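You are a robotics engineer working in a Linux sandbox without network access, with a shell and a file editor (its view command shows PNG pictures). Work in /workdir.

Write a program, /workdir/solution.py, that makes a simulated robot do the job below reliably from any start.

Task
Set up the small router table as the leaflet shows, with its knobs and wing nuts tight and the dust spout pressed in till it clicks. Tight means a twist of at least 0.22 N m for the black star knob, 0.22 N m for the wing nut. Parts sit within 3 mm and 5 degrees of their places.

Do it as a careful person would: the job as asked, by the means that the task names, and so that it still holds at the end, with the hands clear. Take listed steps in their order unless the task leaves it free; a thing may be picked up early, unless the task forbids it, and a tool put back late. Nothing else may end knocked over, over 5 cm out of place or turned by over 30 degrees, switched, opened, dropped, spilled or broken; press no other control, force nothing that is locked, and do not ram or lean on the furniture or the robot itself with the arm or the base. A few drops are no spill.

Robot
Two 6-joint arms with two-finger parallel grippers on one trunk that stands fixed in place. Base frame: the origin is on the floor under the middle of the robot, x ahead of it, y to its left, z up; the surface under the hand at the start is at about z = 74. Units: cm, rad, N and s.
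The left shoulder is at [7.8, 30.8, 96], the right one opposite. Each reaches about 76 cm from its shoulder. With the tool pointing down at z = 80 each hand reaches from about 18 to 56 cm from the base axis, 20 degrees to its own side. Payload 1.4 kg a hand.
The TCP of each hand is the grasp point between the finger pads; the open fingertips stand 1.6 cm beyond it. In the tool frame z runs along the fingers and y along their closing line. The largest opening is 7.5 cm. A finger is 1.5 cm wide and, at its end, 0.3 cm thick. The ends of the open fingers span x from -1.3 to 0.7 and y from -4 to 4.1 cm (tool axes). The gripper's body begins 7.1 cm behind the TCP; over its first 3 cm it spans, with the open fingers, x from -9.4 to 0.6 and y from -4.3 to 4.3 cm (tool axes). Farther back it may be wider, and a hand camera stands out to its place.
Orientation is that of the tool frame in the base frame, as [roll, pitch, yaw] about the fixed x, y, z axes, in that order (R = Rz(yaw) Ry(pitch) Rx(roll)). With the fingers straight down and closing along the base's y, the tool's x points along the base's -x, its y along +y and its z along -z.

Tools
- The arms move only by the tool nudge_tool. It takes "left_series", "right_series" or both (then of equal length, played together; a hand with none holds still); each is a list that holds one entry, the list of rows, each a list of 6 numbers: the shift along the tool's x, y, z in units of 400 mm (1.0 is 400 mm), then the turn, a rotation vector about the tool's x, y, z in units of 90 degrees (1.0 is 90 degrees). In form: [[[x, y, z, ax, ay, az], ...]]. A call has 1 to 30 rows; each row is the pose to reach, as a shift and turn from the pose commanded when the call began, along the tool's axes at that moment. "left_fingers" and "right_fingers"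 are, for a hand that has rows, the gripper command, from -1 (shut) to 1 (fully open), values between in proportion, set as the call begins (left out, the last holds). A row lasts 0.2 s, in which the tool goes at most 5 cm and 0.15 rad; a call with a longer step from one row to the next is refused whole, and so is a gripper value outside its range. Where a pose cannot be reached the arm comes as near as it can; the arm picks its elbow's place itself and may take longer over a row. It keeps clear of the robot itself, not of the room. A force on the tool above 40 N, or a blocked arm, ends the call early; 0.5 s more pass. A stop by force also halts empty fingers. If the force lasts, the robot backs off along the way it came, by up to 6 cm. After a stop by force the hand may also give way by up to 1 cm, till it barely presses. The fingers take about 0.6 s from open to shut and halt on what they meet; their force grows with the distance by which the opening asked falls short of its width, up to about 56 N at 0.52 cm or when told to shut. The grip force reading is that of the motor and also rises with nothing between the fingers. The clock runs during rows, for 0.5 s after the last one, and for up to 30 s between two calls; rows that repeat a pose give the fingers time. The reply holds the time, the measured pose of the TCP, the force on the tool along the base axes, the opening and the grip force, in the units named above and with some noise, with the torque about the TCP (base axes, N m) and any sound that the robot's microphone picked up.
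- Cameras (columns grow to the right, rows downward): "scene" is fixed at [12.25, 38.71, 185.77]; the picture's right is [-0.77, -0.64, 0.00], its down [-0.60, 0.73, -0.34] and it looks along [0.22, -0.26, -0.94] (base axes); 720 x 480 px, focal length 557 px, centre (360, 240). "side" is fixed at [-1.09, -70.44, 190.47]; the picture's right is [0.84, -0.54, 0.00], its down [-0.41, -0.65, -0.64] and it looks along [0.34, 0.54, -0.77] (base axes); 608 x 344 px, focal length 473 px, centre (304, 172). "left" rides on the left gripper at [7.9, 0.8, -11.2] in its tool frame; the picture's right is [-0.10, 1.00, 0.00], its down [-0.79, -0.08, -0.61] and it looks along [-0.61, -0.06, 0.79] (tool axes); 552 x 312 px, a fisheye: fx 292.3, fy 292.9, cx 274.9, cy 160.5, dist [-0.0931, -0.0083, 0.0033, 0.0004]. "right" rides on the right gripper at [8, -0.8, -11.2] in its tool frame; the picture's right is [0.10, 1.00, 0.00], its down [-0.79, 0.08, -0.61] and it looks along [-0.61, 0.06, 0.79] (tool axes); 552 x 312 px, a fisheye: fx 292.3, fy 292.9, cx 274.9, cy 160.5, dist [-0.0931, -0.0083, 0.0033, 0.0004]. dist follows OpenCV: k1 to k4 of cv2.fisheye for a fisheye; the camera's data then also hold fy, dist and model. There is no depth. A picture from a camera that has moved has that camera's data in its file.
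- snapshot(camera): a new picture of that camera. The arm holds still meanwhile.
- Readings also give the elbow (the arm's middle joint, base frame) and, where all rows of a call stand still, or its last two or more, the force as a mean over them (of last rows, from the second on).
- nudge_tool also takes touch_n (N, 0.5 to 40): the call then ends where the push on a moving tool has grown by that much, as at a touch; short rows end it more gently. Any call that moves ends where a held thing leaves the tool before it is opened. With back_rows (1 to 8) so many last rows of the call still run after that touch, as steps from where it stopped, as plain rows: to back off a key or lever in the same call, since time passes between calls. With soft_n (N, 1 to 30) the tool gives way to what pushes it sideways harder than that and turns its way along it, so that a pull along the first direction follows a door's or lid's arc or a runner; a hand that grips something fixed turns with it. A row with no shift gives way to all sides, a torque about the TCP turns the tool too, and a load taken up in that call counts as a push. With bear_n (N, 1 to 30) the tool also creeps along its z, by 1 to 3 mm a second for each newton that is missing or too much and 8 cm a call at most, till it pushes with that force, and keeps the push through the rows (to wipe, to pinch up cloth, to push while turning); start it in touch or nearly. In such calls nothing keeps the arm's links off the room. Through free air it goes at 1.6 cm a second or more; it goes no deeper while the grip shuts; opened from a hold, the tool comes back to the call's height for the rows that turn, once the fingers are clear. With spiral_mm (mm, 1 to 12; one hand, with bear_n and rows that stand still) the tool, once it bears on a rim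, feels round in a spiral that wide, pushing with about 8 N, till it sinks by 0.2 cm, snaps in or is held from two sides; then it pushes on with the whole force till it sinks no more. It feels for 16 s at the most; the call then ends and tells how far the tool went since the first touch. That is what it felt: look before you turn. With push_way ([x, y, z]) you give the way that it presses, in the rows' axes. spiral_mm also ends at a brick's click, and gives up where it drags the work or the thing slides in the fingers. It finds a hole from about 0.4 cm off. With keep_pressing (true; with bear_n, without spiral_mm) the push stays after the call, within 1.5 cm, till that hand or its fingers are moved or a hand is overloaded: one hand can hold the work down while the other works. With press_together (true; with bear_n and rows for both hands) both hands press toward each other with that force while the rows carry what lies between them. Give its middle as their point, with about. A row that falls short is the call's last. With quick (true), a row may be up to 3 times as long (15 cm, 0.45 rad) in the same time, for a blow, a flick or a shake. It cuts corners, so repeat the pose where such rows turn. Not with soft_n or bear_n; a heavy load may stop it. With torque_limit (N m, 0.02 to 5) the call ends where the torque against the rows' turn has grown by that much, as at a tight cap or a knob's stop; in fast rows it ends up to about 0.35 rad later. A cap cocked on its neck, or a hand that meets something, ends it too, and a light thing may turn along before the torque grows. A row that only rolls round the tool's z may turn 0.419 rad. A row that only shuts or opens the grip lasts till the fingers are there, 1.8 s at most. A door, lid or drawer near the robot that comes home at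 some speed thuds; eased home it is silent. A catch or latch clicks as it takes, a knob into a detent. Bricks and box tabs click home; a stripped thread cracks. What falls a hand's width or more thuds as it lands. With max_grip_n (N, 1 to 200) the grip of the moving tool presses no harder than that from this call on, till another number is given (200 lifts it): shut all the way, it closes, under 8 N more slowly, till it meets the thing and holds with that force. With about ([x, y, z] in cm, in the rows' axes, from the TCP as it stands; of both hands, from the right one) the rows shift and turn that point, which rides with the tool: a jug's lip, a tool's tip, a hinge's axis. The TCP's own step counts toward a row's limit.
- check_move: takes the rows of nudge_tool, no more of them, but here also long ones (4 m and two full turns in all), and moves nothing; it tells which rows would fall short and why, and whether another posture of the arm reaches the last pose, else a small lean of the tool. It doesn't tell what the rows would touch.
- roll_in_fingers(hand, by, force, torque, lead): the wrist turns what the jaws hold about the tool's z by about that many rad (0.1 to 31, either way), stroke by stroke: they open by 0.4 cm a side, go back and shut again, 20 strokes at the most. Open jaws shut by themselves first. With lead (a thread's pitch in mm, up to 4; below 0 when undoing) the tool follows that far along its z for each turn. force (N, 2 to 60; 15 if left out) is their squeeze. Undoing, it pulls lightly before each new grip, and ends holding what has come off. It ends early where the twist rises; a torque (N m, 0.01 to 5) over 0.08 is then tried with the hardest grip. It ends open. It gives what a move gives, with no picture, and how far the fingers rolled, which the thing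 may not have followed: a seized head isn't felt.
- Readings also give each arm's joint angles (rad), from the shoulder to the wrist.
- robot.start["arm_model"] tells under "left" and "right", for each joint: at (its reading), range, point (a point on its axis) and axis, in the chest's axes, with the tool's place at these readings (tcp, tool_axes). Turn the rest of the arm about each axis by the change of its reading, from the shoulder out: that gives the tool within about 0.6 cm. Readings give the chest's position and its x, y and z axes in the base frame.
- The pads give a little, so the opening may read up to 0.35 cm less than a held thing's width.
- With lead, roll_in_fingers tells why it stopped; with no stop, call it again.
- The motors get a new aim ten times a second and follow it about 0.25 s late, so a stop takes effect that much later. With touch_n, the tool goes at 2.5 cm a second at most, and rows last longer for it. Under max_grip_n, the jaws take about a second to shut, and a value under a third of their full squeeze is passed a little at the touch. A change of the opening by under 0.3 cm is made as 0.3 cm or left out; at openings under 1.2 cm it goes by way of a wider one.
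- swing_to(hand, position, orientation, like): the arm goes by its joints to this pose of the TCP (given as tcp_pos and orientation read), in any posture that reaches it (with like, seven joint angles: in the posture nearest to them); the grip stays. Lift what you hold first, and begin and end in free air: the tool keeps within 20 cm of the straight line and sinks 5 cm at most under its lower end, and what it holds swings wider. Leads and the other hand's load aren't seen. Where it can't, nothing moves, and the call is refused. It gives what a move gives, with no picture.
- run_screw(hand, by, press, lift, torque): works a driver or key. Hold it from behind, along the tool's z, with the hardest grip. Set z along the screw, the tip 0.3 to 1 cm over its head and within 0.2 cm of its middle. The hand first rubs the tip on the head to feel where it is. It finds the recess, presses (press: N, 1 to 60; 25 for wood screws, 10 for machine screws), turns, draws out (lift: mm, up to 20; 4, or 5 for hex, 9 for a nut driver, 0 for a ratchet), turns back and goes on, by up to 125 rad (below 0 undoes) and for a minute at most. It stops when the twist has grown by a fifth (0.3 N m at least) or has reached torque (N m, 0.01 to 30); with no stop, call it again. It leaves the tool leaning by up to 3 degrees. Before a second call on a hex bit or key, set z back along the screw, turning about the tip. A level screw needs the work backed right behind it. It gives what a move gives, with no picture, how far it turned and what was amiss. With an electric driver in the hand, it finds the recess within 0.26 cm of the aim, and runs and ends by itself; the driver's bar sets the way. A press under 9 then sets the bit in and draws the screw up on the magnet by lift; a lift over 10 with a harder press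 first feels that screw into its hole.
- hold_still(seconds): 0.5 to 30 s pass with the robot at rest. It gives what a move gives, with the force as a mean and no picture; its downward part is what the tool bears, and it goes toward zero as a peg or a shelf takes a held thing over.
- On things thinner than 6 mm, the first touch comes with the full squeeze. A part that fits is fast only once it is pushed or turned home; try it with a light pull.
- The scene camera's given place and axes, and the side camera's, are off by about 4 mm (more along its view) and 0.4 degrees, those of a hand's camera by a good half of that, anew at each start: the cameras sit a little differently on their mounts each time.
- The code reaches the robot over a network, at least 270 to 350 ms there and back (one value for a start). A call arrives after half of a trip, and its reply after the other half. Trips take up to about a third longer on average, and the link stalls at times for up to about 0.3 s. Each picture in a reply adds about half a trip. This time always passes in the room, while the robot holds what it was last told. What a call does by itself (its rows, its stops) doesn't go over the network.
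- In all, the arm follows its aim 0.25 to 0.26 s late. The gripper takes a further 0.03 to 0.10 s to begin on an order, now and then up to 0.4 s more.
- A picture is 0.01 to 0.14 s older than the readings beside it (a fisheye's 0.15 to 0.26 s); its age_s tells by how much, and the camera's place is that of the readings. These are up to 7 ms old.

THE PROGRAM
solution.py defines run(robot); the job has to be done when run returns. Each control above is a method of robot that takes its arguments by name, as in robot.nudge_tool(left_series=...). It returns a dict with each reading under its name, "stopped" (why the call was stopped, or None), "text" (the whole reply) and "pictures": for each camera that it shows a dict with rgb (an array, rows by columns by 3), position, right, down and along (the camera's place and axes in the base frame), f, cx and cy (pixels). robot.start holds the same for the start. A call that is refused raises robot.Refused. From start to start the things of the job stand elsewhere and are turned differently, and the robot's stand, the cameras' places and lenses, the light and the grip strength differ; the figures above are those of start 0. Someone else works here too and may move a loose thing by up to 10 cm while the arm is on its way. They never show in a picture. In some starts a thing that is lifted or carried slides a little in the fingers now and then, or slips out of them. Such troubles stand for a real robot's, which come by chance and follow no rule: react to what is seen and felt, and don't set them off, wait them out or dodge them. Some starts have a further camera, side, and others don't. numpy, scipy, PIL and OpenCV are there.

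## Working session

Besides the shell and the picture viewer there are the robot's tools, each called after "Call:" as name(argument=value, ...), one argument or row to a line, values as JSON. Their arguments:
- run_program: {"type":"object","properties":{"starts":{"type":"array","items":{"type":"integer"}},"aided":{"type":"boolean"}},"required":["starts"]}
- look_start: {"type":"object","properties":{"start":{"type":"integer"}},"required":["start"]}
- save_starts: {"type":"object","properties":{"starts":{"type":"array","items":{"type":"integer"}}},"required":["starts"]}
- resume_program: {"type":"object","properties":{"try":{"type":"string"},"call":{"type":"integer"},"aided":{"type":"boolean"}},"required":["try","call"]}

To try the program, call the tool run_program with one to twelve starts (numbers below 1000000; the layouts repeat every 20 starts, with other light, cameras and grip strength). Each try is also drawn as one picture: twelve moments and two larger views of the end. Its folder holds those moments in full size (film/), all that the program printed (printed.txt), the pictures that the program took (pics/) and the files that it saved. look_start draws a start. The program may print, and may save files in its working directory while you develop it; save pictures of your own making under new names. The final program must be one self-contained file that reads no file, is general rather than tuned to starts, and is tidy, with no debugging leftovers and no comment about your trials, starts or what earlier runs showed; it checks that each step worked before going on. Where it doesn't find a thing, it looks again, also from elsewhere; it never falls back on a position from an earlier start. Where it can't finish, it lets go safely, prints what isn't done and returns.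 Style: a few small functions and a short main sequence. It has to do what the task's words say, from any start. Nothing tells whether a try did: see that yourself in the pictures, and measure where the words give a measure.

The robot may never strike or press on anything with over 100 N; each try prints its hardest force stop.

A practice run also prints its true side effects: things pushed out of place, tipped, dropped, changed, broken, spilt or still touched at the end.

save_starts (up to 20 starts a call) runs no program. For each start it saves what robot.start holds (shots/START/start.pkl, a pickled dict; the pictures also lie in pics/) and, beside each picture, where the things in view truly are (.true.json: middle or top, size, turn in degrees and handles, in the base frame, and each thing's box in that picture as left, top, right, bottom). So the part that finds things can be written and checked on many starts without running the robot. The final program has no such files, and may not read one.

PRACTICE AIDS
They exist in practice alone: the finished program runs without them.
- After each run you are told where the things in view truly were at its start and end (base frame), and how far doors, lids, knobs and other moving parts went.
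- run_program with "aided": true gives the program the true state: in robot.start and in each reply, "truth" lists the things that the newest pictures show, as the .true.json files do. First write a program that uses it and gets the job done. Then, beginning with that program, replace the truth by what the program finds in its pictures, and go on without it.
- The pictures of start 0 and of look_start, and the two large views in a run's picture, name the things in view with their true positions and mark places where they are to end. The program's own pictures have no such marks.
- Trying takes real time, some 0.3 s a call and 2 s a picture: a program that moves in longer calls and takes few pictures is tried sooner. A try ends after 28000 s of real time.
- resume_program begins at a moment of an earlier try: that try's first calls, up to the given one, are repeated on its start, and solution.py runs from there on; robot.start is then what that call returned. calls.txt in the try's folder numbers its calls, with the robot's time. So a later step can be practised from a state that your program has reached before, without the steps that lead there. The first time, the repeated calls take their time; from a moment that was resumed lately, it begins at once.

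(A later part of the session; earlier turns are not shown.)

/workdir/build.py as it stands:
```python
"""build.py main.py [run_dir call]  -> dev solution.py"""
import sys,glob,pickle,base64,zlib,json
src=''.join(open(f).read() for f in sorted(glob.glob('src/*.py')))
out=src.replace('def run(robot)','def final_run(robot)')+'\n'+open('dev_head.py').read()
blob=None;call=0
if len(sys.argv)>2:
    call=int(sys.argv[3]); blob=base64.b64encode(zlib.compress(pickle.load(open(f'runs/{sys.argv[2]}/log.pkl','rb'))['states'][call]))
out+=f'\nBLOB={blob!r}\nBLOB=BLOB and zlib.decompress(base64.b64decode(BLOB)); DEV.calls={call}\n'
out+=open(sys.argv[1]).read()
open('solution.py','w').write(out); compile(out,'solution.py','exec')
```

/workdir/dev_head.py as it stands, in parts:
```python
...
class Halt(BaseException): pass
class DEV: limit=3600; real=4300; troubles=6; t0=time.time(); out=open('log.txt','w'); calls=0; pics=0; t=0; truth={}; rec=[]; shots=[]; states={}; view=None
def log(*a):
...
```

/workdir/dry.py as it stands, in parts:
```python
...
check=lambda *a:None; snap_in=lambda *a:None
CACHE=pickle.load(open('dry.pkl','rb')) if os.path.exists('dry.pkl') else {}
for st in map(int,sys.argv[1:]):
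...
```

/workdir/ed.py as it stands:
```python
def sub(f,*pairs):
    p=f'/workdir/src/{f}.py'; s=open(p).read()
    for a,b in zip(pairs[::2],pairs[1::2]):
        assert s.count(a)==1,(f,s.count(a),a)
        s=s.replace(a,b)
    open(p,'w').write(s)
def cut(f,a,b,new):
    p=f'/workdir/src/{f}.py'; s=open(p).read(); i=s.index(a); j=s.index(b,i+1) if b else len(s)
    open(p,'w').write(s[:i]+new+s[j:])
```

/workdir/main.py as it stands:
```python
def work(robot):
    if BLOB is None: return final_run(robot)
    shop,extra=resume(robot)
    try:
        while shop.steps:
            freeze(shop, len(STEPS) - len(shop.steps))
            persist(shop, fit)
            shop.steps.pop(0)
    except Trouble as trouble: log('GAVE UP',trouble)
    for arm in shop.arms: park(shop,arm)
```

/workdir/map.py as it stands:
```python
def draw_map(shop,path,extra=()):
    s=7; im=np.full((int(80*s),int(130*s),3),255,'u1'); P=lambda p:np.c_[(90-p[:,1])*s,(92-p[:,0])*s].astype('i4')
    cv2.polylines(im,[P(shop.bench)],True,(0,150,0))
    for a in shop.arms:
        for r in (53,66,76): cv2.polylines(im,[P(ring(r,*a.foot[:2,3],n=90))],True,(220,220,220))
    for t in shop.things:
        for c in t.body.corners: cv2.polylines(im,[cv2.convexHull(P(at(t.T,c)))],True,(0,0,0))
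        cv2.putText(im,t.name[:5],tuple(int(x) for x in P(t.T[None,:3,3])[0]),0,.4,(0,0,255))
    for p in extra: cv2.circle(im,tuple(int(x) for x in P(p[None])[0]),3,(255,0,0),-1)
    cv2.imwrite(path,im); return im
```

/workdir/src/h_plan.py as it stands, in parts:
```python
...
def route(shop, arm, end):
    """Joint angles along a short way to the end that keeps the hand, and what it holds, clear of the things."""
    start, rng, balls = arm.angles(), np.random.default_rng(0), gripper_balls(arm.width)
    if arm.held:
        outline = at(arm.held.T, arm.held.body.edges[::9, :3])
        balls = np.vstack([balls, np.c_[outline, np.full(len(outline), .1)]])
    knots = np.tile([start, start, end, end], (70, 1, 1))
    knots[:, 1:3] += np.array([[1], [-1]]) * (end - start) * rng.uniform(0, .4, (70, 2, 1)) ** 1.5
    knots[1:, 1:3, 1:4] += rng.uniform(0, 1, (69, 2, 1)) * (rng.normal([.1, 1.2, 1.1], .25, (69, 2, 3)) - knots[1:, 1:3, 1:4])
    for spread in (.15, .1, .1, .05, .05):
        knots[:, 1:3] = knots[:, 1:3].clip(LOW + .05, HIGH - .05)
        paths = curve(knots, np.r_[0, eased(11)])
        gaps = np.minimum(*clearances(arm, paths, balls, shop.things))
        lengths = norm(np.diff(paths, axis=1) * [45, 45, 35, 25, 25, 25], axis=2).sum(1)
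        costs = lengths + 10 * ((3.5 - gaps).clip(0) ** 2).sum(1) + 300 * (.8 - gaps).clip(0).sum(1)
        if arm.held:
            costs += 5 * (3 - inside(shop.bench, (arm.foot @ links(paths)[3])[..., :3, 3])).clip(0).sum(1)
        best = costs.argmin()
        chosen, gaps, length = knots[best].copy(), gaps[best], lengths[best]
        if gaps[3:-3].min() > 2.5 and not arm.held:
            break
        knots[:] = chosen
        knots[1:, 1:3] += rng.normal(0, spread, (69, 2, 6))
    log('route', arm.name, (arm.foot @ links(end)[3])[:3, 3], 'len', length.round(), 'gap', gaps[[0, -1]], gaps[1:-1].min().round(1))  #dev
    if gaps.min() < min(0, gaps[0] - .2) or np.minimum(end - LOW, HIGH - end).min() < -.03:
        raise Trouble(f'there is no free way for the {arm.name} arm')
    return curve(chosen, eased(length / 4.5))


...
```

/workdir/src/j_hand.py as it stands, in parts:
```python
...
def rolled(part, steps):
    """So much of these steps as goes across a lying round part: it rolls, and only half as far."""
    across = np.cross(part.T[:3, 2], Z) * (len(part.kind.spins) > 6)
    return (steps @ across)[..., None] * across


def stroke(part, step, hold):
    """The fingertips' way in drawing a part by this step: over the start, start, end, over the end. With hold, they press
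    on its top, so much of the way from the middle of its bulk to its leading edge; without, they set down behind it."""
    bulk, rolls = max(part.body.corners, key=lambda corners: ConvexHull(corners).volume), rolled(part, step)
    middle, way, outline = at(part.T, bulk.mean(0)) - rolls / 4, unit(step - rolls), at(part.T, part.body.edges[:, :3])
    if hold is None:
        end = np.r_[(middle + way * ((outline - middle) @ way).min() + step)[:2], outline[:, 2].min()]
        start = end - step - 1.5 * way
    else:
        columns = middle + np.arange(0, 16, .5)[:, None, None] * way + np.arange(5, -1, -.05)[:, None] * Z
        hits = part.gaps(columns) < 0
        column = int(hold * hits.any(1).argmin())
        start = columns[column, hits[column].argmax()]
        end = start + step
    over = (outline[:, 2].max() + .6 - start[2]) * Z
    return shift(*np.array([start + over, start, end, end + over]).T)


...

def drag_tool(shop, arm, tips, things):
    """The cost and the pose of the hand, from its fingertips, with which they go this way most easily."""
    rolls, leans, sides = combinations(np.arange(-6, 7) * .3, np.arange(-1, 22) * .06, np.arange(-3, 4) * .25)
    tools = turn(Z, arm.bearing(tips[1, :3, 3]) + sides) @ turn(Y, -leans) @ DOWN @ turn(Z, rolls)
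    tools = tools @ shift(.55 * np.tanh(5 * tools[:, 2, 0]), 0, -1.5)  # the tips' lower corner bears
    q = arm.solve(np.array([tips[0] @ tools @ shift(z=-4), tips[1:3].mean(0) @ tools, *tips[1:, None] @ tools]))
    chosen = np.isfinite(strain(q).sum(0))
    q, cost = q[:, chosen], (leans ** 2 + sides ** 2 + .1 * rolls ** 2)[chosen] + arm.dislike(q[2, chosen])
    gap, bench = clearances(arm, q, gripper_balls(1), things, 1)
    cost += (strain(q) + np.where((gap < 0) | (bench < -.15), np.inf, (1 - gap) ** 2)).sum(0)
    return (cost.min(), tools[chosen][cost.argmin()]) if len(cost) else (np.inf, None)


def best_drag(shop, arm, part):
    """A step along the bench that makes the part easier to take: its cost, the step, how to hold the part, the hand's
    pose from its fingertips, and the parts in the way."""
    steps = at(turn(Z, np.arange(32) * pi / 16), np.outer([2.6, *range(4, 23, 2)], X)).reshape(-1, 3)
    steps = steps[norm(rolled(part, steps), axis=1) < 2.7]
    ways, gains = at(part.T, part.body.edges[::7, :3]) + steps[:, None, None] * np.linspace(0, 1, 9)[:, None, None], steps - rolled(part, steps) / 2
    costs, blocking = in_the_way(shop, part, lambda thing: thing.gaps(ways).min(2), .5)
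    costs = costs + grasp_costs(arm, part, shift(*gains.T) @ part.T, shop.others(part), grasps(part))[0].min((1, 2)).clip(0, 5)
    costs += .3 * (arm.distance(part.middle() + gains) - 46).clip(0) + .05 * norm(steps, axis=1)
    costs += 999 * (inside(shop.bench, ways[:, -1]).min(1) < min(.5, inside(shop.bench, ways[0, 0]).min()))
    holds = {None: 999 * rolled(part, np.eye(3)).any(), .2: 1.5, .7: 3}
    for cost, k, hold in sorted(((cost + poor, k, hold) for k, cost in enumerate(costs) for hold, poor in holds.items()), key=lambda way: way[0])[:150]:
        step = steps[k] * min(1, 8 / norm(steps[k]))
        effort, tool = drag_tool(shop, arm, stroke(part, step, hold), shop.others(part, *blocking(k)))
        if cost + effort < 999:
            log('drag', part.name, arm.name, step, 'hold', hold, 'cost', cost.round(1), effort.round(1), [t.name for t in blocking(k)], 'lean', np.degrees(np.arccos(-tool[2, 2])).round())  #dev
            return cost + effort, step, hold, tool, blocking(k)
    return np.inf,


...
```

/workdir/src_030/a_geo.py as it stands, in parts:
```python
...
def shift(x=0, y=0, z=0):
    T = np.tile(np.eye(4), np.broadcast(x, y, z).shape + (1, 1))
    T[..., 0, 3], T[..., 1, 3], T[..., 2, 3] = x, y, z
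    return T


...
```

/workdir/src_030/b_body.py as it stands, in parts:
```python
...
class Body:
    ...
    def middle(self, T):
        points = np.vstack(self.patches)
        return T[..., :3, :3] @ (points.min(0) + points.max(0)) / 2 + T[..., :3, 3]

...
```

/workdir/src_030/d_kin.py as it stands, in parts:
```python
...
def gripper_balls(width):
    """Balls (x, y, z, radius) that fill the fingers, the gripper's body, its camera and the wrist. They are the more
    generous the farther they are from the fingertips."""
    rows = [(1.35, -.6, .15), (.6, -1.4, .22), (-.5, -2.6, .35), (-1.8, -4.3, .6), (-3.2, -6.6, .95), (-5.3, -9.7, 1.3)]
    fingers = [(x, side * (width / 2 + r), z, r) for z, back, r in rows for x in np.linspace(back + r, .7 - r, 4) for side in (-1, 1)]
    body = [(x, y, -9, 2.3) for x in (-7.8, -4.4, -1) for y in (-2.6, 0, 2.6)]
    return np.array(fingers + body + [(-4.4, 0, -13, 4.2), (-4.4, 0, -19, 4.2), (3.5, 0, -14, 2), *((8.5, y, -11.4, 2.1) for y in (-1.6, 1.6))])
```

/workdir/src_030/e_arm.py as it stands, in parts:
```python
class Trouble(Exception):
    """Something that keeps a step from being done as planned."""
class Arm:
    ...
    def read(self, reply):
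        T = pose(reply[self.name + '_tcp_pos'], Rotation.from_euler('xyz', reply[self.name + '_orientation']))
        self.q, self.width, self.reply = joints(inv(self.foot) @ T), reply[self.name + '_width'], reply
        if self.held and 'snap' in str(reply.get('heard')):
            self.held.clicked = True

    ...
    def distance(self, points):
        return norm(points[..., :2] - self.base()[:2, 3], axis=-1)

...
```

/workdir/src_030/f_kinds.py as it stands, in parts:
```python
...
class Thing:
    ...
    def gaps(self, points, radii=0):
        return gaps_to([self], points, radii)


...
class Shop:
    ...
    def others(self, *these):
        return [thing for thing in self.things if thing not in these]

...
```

```bash
cd /workdir && (V=1 python3 dry.py 2 5 6 8 10 11 12 > /tmp/d1.txt 2>&1 &  V=1 python3 dry.py 13 14 16 17 19 1 4 9 > /tmp/d2.txt 2>&1; wait); cat /tmp/d1.txt /tmp/d2.txt | grep -v "^   plan\|^   haul" | sed -E 's/ [0-9]+\/[0-9]+//g' | cut -c1-260
```

```text
   drag washer left [0. 8. 0.] hold None cost 2.6 3.7 [] lean 7.0
   drag washer right [-0. -8.  0.] hold 0.2 cost 7.3 5.7 [] lean 31.0
   drag washer left [0. 8. 0.] hold 0.2 cost 2.7 2.0 [] lean 3.0
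   drag washer left [0. 8. 0.] hold 0.2 cost 2.3 2.1 [] lean 3.0
2 fencl2 fencl2 washl6 wash! wash! wash! wash! DRAG DRAG wash! wash! wash! wash! DRAG wash! wash! wash! wash! DRAG washl6 washl3 knobl2 knobl2 spoul7 spoul4 spoul2 risel3 featl4 featl2 nutr6 nutr4 nutl2 nutr5 nutl2 guarr5 guarl3 blocl3 130s
   drag nut right [-3.06 -7.39  0.  ] hold 0.2 cost 6.5 1.2 [] lean 48.0
   drag block left [-5.66  5.66  0.  ] hold 0.2 cost 5.1 1.8 [] lean 58.0
   drag block right [-8.  0.  0.] hold 0.2 cost 2.3 0.3 [] lean 28.0
   drag block left [-6.65  4.44  0.  ] hold 0.2 cost 3.0 0.8 [] lean 45.0
   drag block right [-6.  0.  0.] hold 0.2 cost 1.9 0.1 [] lean 14.0
5 fencl2 fencl2 HAUL[-4.  7.]y-6e-1['nut'] nutr2 HAUL[-4.  7.]y-6e-1 washl4 washr5 washl3 knobl2 knobr3 knobl2 spoul11 spoul4 spoul2 risel3 featl3 nutr4 nutl2 nut! nut! nut! DRAG nutr13 nutr4 nutl2 guarr5 guarl3 bloc! DRAG DRAG bloc! DRAG DRAG blocr7 blocl2 39
   drag spout left [-4.99 -3.33  0.  ] hold 0.2 cost 8.4 1.0 [] lean 55.0
   drag featherboard left [-7.39 -3.06  0.  ] hold 0.2 cost 2.5 0.6 [] lean 38.0
   drag featherboard left [-7.39 -3.06  0.  ] hold None cost 0.6 0.5 [] lean 41.0
   drag nut left [-8.  0.  0.] hold 0.2 cost 4.3 1.6 [] lean 41.0
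   drag nut right [-8.  0.  0.] hold 0.2 cost 2.4 0.9 [] lean 45.0
6 fencl2 fencl2 washl4 washr5 washl3 HAUL[-8.  3.]y-1e1 knobr3 knobl2 knobr3 knobl2 spou! spou! spou! spou! DRAG spoul8 spour4 spoul2 risel3 feat! feat! feat! feat! DRAG feat! feat! feat! feat! DRAG featl2 nutr4 nutl2 nut! nut! nut! DRAG DRAG nutr12 nutl4 nutl
   drag washer right [-3.06 -7.39  0.  ] hold 0.2 cost 5.9 0.9 [] lean 48.0
   drag featherboard left [-7.39  3.06  0.  ] hold 0.2 cost 6.9 1.7 [] lean 58.0
   drag featherboard left [-8.  0.  0.] hold 0.2 cost 2.6 0.7 [] lean 45.0
8 fencl2 fencl2 HAUL[-4.  7.]y1e0 wash! wash! wash! wash! DRAG washr6 washl3 washr6 washl3 knobl2 knobl2 spoul6 spoul4 spoul2 risel6 risel3 feat! feat! feat! feat! DRAG feat! feat! feat! feat! DRAG featl11 featl2 nutr6 nutr4 nutl2 nutr9 nutr4 nutl2 guarr5 guar
   drag spout left [-7.39 -3.06  0.  ] hold 0.2 cost 4.5 3.8 [] lean 72.0
   drag featherboard left [-5.66 -5.66  0.  ] hold 0.2 cost 4.6 1.6 [] lean 62.0
   drag nut left [-4.44  6.65  0.  ] hold 0.2 cost 11.1 3.4 [] lean 52.0
   drag nut right [-4.44 -6.65  0.  ] hold None cost 2.8 2.0 [] lean 48.0
10 fencl2 fencl2 HAUL[-8.  0.]y-6e1 washl4 washl3 knobl2 knobr3 knobl2 spou! spou! spou! spou! DRAG spoul8 spour4 spoul2 risel3 feat! feat! feat! feat! DRAG featl6 featl2 nutr5 nutl2 nut! nut! nut! DRAG DRAG nutr9 nutr4 nutl2 guarr5 guarl3 blocr4 blocl2 28s
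   drag spout left [-3.92  0.78  0.  ] hold 0.2 cost 14.9 3.3 [] lean 72.0
   drag spout left [-3.92  0.78  0.  ] hold 0.2 cost 14.4 1.6 [] lean 62.0
   drag spout left [-3.92  0.78  0.  ] hold 0.2 cost 13.9 1.2 [] lean 55.0
   drag spout left [-3.92  0.78  0.  ] hold 0.2 cost 12.5 1.0 [] lean 48.0
   drag featherboard left [-5.66 -5.66  0.  ] hold None cost 1.4 4.7 [] lean 48.0
   drag featherboard left [-4.44 -6.65  0.  ] hold None cost 0.5 0.4 [] lean 34.0
11 fencl3 fencl3 washl3 washr7 washl3 knobl2 knobr3 knobl2 spou! spou! spou! spou! DRAG spou! spou! spou! spou! DRAG spou! spou! spou! spou! DRAG spou! spou! spou! spou! DRAG spoul11 spoul4 spoul2 risel3 feat! feat! feat! feat! DRAG feat! feat! feat! feat! DRA
   drag nut left [-7.85  1.56  0.  ] hold 0.2 cost 8.3 4.4 [] lean 48.0
   drag nut right [-5.66 -5.66  0.  ] hold 0.2 cost 6.1 1.2 [] lean 55.0
12 fencl2 fencl2 washl3 washl3 knobl2 knobl2 spoul7 spoul4 spoul2 risel3 featl3 nutl6 nutr4 nutl2 nut! nut! nut! DRAG DRAG nutr8 nutr4 nutl2 guarl3 blocr4 blocl2 20s
13 fenc! HAUL[-10.  -2.]y9e-2['knob'] knobl2 fenc! HAUL[-10.  -2.]y9e-2 fencl8 fencl8 fencl3 HAUL[-1.  4.]y-5e-2 washl4 washr5 washl3 knobl2 knobl2 spoul7 spoul4 spoul2 risel6 risel3 featl13 nutr7 nutr4 nutl2 nutr6 nutr4 nutl2 guarl3 blocl2 34s
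   drag spout left [-7.85  1.56  0.  ] hold 0.2 cost 5.9 2.2 [] lean 69.0
14 fencl2 fencl2 HAUL[-5.  3.]y-8e2 washr5 washl3 washr5 washl3 knobl2 knobl2 spou! spou! spou! spou! DRAG spoul8 spour4 spoul2 risel5 risel3 featl4 nutr6 nutr4 nutl2 nutr8 nutl2 guarr8 guarl3 blocl2 53s
   drag nut right [-6.65 -4.44  0.  ] hold 0.2 cost 3.0 0.7 [] lean 45.0
16 fencl2 fencl2 HAUL[-2.  6.]y2e6 washl3 washl4 knobl2 knobr3 knobl2 spoul6 spour4 spoul2 risel6 risel3 featl2 nutr6 nutr4 nutl2 nut! nut! nut! DRAG nutr6 nutr4 nutl2 guarl3 blocr6 blocl2 32s
   drag featherboard left [-7.85 -1.56  0.  ] hold 0.2 cost 2.7 0.8 [] lean 48.0
17 fencl4 fencl4 fencl2 HAUL[-9.  8.]y-4e-2['washer'] washl2 HAUL[-9.  8.]y-4e-2 HAUL[0. 4.]y4e-2 washl3 washr5 washl3 knobl2 LIMIT LIMIT knobr4 knobl2 spoul6 spour4 spoul2 risel5 feat! feat! feat! feat! DRAG featl6 featl2 nutr4 nutl2 nutr6 nutr4 nutl2 guarr5 
   drag washer right [-5.66 -5.66  0.  ] hold 0.2 cost 5.3 1.0 [] lean 52.0
19 fencl8 fencl8 fencl2 HAUL[-6.  2.]y1e2['riser'] risel2 HAUL[-6.  2.]y1e2 washr5 washl3 wash! wash! wash! wash! DRAG washr6 washl3 knobl2 knobr3 knobl2 spoul6 spoul4 spoul2 risel3 featl2 nutl6 nutr4 nutl2 nutr10 nutr4 nutl2 guarr8 guarl3 blocr4 blocl2 27s
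1 fencl2 fencl2 washl3 washl7 washl3 knobl3 knobr3 knobl2 spoul9 spour4 spoul2 risel3 featl2 nutr6 nutr4 nutl2 nutr7 nutr4 nutl2 guarl4 blocl2 17s
4 fencl2 fencl2 HAUL[-9.  8.]y-4e0['washer'] washl2 HAUL[-9.  8.]y-4e0 washl3 washr5 washl3 knobl2 knobr3 knobl2 spoul6 spoul2 risel3 featl3 nutr6 nutr4 nutl2 nutr6 nutr4 nutl2 guarr5 guarl3 blocr4 blocl2 18s
9 fencl2 fencl2 HAUL[-3.  3.]y-2e6 washl3 washl4 knobl2 knobr3 knobl2 spoul6 spoul2 risel3 featl2 nutr4 nutl2 nutr9 nutr4 nutl2 guarl3 blocl3 13s
```

```bash
cd /workdir && cat > /tmp/e.py <<'EOF'
from ed import *
sub('j_hand',"outline[:, 2].min()]\n","max(outline[:, 2].min(), outline[:, 2].max() - 1.5)]\n",
"tools = tools @ shift(.55 * np.tanh(5 * tools[:, 2, 0]), 0, -1.5)","tools = tools @ shift(*np.tanh(5 * tools[:, 2, :2].T) * [[.55], [.3 + opening / 2]], -1.5)",
"def drag_tool(shop, arm, tips, things):","def drag_tool(arm, tips, opening, things):","gripper_balls(1), things, 1)","gripper_balls(opening), things, 1)",
"drag_tool(shop, arm, stroke(part, step, hold), shop","drag_tool(arm, stroke(part, step, hold), 0 if hold else 1, shop",
"999 * rolled(part, np.eye(3)).any()","999 * (norm(rolled(part, np.eye(3))) > .5)")
EOF
PYTHONPATH=. python3 /tmp/e.py; (V=1 python3 dry.py 5 6 8 10 > /tmp/d1.txt 2>&1 &  V=1 python3 dry.py 12 16 19 17 11 > /tmp/d2.txt 2>&1; wait); cat /tmp/d1.txt /tmp/d2.txt | grep -v "^   plan\|^   haul" | sed -E 's/ [0-9]+\/[0-9]+//g; s/^([0-9]+) .*(.{40})$/\1 \2/' | cut -c1-200
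```

```text
   drag nut right [-3.06 -7.39  0.  ] hold 0.2 cost 6.5 1.0 [] lean 48.0
   drag block left [-5.66  5.66  0.  ] hold 0.2 cost 5.1 1.6 [] lean 62.0
   drag block right [-8.  0.  0.] hold None cost 0.8 1.4 [] lean 31.0
   drag block left [-6.65  4.44  0.  ] hold None cost 1.5 3.0 [] lean 55.0
   drag block right [-6.  0.  0.] hold None cost 0.4 2.1 [] lean 28.0
5 G DRAG bloc! DRAG DRAG blocr7 blocl2 26s
   drag spout left [-4.99 -3.33  0.  ] hold 0.2 cost 8.4 1.0 [] lean 55.0
   drag featherboard left [-7.39 -3.06  0.  ] hold None cost 1.0 1.2 [] lean 55.0
   drag featherboard left [-7.39 -3.06  0.  ] hold None cost 0.6 0.5 [] lean 38.0
   drag nut left [-8.  0.  0.] hold None cost 2.8 7.5 [] lean 58.0
   drag nut right [-8.  0.  0.] hold None cost 0.9 2.6 [] lean 52.0
6 2 guarr5 guarl3 blocr9 blocr5 blocl2 31s
   drag washer right [-3.06 -7.39  0.  ] hold None cost 4.4 1.7 [] lean 55.0
   drag featherboard left [-7.39  3.06  0.  ] hold 0.2 cost 6.9 1.7 [] lean 58.0
   drag featherboard left [-8.  0.  0.] hold None cost 1.1 1.2 [] lean 58.0
8 r4 nutl2 guarr5 guarl3 blocr4 blocl2 28s
   drag spout left [-7.39 -3.06  0.  ] hold 0.2 cost 4.5 3.9 [] lean 72.0
   drag featherboard left [-5.66 -5.66  0.  ] hold 0.2 cost 4.6 1.6 [] lean 65.0
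   drag nut left [-3.06  7.39  0.  ] hold None cost 10.8 7.2 [] lean 58.0
   drag nut right [-4.44 -6.65  0.  ] hold None cost 2.8 0.8 [] lean 45.0
10 r4 nutl2 guarr5 guarl3 blocr4 blocl2 29s
   drag nut left [-7.85  1.56  0.  ] hold 0.2 cost 8.3 4.4 [] lean 48.0
   drag nut right [-5.66 -5.66  0.  ] hold None cost 4.6 3.7 [] lean 65.0
12 tr8 nutr4 nutl2 guarl3 blocr4 blocl2 20s
   drag nut right [-6.65 -4.44  0.  ] hold None cost 1.5 1.0 [] lean 52.0
16 tr6 nutr4 nutl2 guarl3 blocr6 blocl2 21s
   drag washer right [-5.66 -5.66  0.  ] hold None cost 3.8 2.9 [] lean 62.0
19 r4 nutl2 guarr8 guarl3 blocr4 blocl2 23s
   drag featherboard left [-7.85 -1.56  0.  ] hold None cost 1.2 4.6 [] lean 69.0
17 r4 nutl2 guarr5 guarl3 blocr6 blocl2 18s
   drag spout left [-3.92  0.78  0.  ] hold 0.2 cost 14.9 3.5 [] lean 72.0
   drag spout left [-3.92  0.78  0.  ] hold 0.2 cost 14.4 1.5 [] lean 62.0
   drag spout left [-3.92  0.78  0.  ] hold 0.2 cost 13.9 1.2 [] lean 55.0
   drag spout left [-3.92  0.78  0.  ] hold 0.2 cost 12.5 1.0 [] lean 48.0
   drag featherboard left [-4.44 -6.65  0.  ] hold None cost 0.9 1.0 [] lean 48.0
   drag featherboard left [-5.66 -5.66  0.  ] hold None cost 0.5 0.4 [] lean 34.0
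11 tl2 nutr5 nutl2 guarl4 blocl6 blocl2 41s
```

```bash
cd /workdir && cat map.py; cat > t47.py <<'EOF'
import sys
src=open('dry.py').read().replace("CACHE=pickle.load","""exec(open('map.py').read()); _bd=best_drag
def best_drag(shop,arm,part):
    r=_bd(shop,arm,part)
    if part.name=='nut' and r[0]<99:
        draw_map(shop,f'view/map{st}.png'); print(part.middle(),r[:3]); step=r[1]; tips=stroke(part,step,None); print(tips[:,:3,3],arm.distance(tips[:,:3,3]))
        for t in shop.others(part)+[None]:
            print(t and t.name, drag_tool(arm,tips,1,[t] if t else [])[0])
        raise Trouble('x')
    return r
CACHE=pickle.load""")
exec(src)
EOF
python3 t47.py 5 | cut -c1-150 & python3 t47.py 12 | cut -c1-150 > /tmp/d2.txt; wait; cat /tmp/d2.txt
```

```text
def draw_map(shop,path,extra=()):
    s=7; im=np.full((int(80*s),int(130*s),3),255,'u1'); P=lambda p:np.c_[(90-p[:,1])*s,(92-p[:,0])*s].astype('i4')
    cv2.polylines(im,[P(shop.bench)],True,(0,150,0))
    for a in shop.arms:
        for r in (53,66,76): cv2.polylines(im,[P(ring(r,*a.foot[:2,3],n=90))],True,(220,220,220))
    for t in shop.things:
        for c in t.body.corners: cv2.polylines(im,[cv2.convexHull(P(at(t.T,c)))],True,(0,0,0))
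        cv2.putText(im,t.name[:5],tuple(int(x) for x in P(t.T[None,:3,3])[0]),0,.4,(0,0,255))
    for p in extra: cv2.circle(im,tuple(int(x) for x in P(p[None])[0]),3,(255,0,0),-1)
    cv2.imwrite(path,im); return im
[ 72.11 -11.51  74.7 ] (np.float64(7.51071711255683), array([-3.06, -7.39,  0.  ]), 0.2)
[[ 73.97  -8.53  75.92]
 [ 73.97  -8.53  74.08]
 [ 70.34 -17.31  74.08]
 [ 70.34 -17.31  75.92]] [71.29 71.29 65.58 65.58]
trunk 1.16176281664151
table 1.16176281664151
guard 1.16176281664151
block 3.306777961591963
leaflet 1.2041630161077541
rack 1.16176281664151
stores 1.16176281664151
None 1.16176281664151
5 fencl2 fencl2 HAUL[-4.  7.]y-6e-1['nut'] nutr2 HAUL[-4.  7.]y-6e-1 washl4 washr5 washl3 knobl2 knobr3 knobl2 spoul11 spoul4 spoul2 risel3 featl3 nut
[69.59  3.39 74.7 ] (np.float64(12.683997933491112), array([-7.85,  1.56,  0.  ]), 0.2)
[[72.69  2.4  75.92]
 [72.69  2.4  74.08]
 [63.37  4.25 74.08]
 [63.37  4.25 75.92]] [72.19 72.19 62.9  62.9 ]
trunk 1.3057272022318942
table 2.27593183353309
guard 1.3057272022318942
block 1.3057272022318942
leaflet 3.9662376876087215
rack 1.3989587202182596
stores 1.3057272022318942
None 1.3057272022318942
12 fencl2 fencl2 washl3 washl3 knobl2 knobl2 spoul7 spoul4 spoul2 risel3 featl3 nutl6 nutr4 nutl2 nut! nut! nut! DRAG TROUBLE x 14s
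```

```bash
cd /workdir && sed -i "s/        raise Trouble('x')/        print('all',drag_tool(arm,tips,1,shop.others(part))[0],[drag_tool(arm,tips,1,shop.others(part,t))[0] for t in shop.others(part)]); raise Trouble('x')/" t47.py; python3 t47.py 5 | grep all | cut -c1-250 & python3 t47.py 12 | grep all | cut -c1-250 > /tmp/d2.txt; wait; cat /tmp/d2.txt;  python3 -c "
from PIL import Image
c=Image.new('RGB',(1000,330))
for i,n in enumerate((5,12)): c.paste(Image.open(f'view/map{n}.png').crop((410,40,910,370)),(500*i,0))
c.save('view/a.png')"
```

```text
all inf [np.float64(inf), np.float64(inf), np.float64(inf), np.float64(1.578147034660351), np.float64(inf), np.float64(3.306777961591963), np.float64(inf)]
all inf [np.float64(inf), np.float64(inf), np.float64(inf), np.float64(inf), np.float64(4.774391673575173), np.float64(inf), np.float64(inf)]
```

View /workdir/view/a.png

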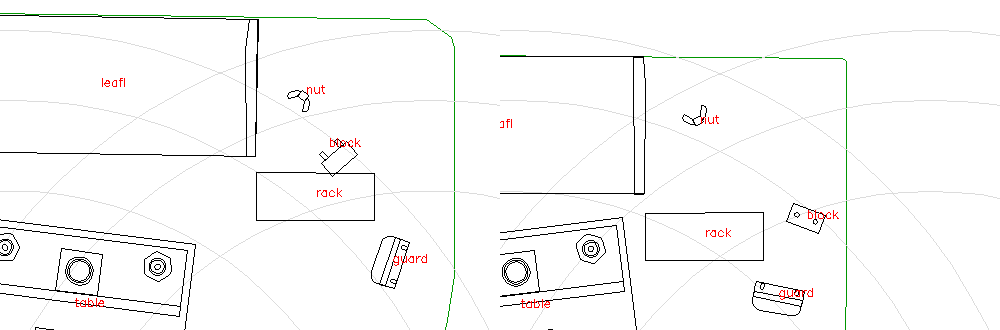

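```bash
cd /workdir && cat > /tmp/e.py <<'EOF'
from ed import *
sub('j_hand',"""    holds = {None: 999 * (norm(rolled(part, np.eye(3))) > .5), .2: 1.5, .7: 3}
    for cost, k, hold in sorted(((cost + poor, k, hold) for k, cost in enumerate(costs) for hold, poor in holds.items()), key=lambda way: way[0])[:150]:
""","""    slippery = 8 * (part.name in ('knob', 'nut', 'guard'))
    holds = {None: 999 * (norm(rolled(part, np.eye(3))) > .5), .2: 1.5 + slippery, .7: 3 + slippery}
    for cost, k, hold in sorted(((cost + poor, k, hold) for k, cost in enumerate(costs) for hold, poor in holds.items()), key=lambda way: way[0])[:400]:
""")
EOF
PYTHONPATH=. python3 /tmp/e.py; (V=1 python3 dry.py 5 > /tmp/d1.txt 2>&1 &  V=1 python3 dry.py 12 > /tmp/d2.txt 2>&1; wait); cat /tmp/d1.txt /tmp/d2.txt | grep -v "^   plan\|^   haul" | sed -E 's/ [0-9]+\/[0-9]+//g; s/^([0-9]+) .*(.{140})$/\1 \2/' | cut -c1-200
```

```text
   drag nut right [-1.56 -7.85  0.  ] hold None cost 7.4 2.4 [] lean 52.0
   drag nut right [-6.65 -4.44  0.  ] hold None cost 1.2 0.9 [] lean 48.0
   drag block left [-5.66  5.66  0.  ] hold 0.2 cost 5.1 1.6 [] lean 62.0
   drag block right [-8.  0.  0.] hold None cost 0.8 1.4 [] lean 31.0
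   drag block left [-6.65  4.44  0.  ] hold None cost 1.5 3.0 [] lean 55.0
   drag block right [-6.  0.  0.] hold None cost 0.4 2.1 [] lean 28.0
5 featl3 nutr4 nutl2 nut! nut! nut! DRAG nut! nut! nut! DRAG nutr9 nutr4 nutl2 guarr5 guarl3 bloc! DRAG DRAG bloc! DRAG DRAG blocr7 blocl2 30s
   drag nut left [-2.6  0.   0. ] hold None cost 11.3 8.0 [] lean 62.0
   drag nut right [-5.66 -5.66  0.  ] hold None cost 4.6 3.7 [] lean 65.0
12 ashl3 knobl2 knobl2 spoul7 spoul4 spoul2 risel3 featl3 nutl6 nutr4 nutl2 nut! nut! nut! DRAG DRAG nutr8 nutr4 nutl2 guarl3 blocr4 blocl2 21s
```

```bash
cd /workdir && cat > /tmp/e.py <<'EOF'
from ed import *
sub('h_plan',"gaps.min() < min(0, gaps[0] - .2)","gaps.min() < min(0, gaps[0]) - .2")
EOF
PYTHONPATH=. python3 /tmp/e.py; grep -n "DEV.limit\|DEV.real\|DEV.troubles\|limit=" dev_head.py | cut -c1-260; sed -i 's/limit=3600/limit=4600/; s/real=4300/real=4600/' dev_head.py; grep -c "limit=4600" dev_head.py; python3 build.py main.py
```

```text
4:class DEV: limit=3600; real=4300; troubles=6; t0=time.time(); out=open('log.txt','w'); calls=0; pics=0; t=0; truth={}; rec=[]; shots=[]; states={}; view=None
7:    DEV.troubles-={'TROUBLE':1,'sweep':.04}.get(a[0],0)
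8:    if a[0] in('TROUBLE','sweep') and DEV.troubles<=0: raise Halt('troubles')
33:            if DEV.t>DEV.limit or time.time()-DEV.t0>DEV.real: raise Halt('time')
1
```

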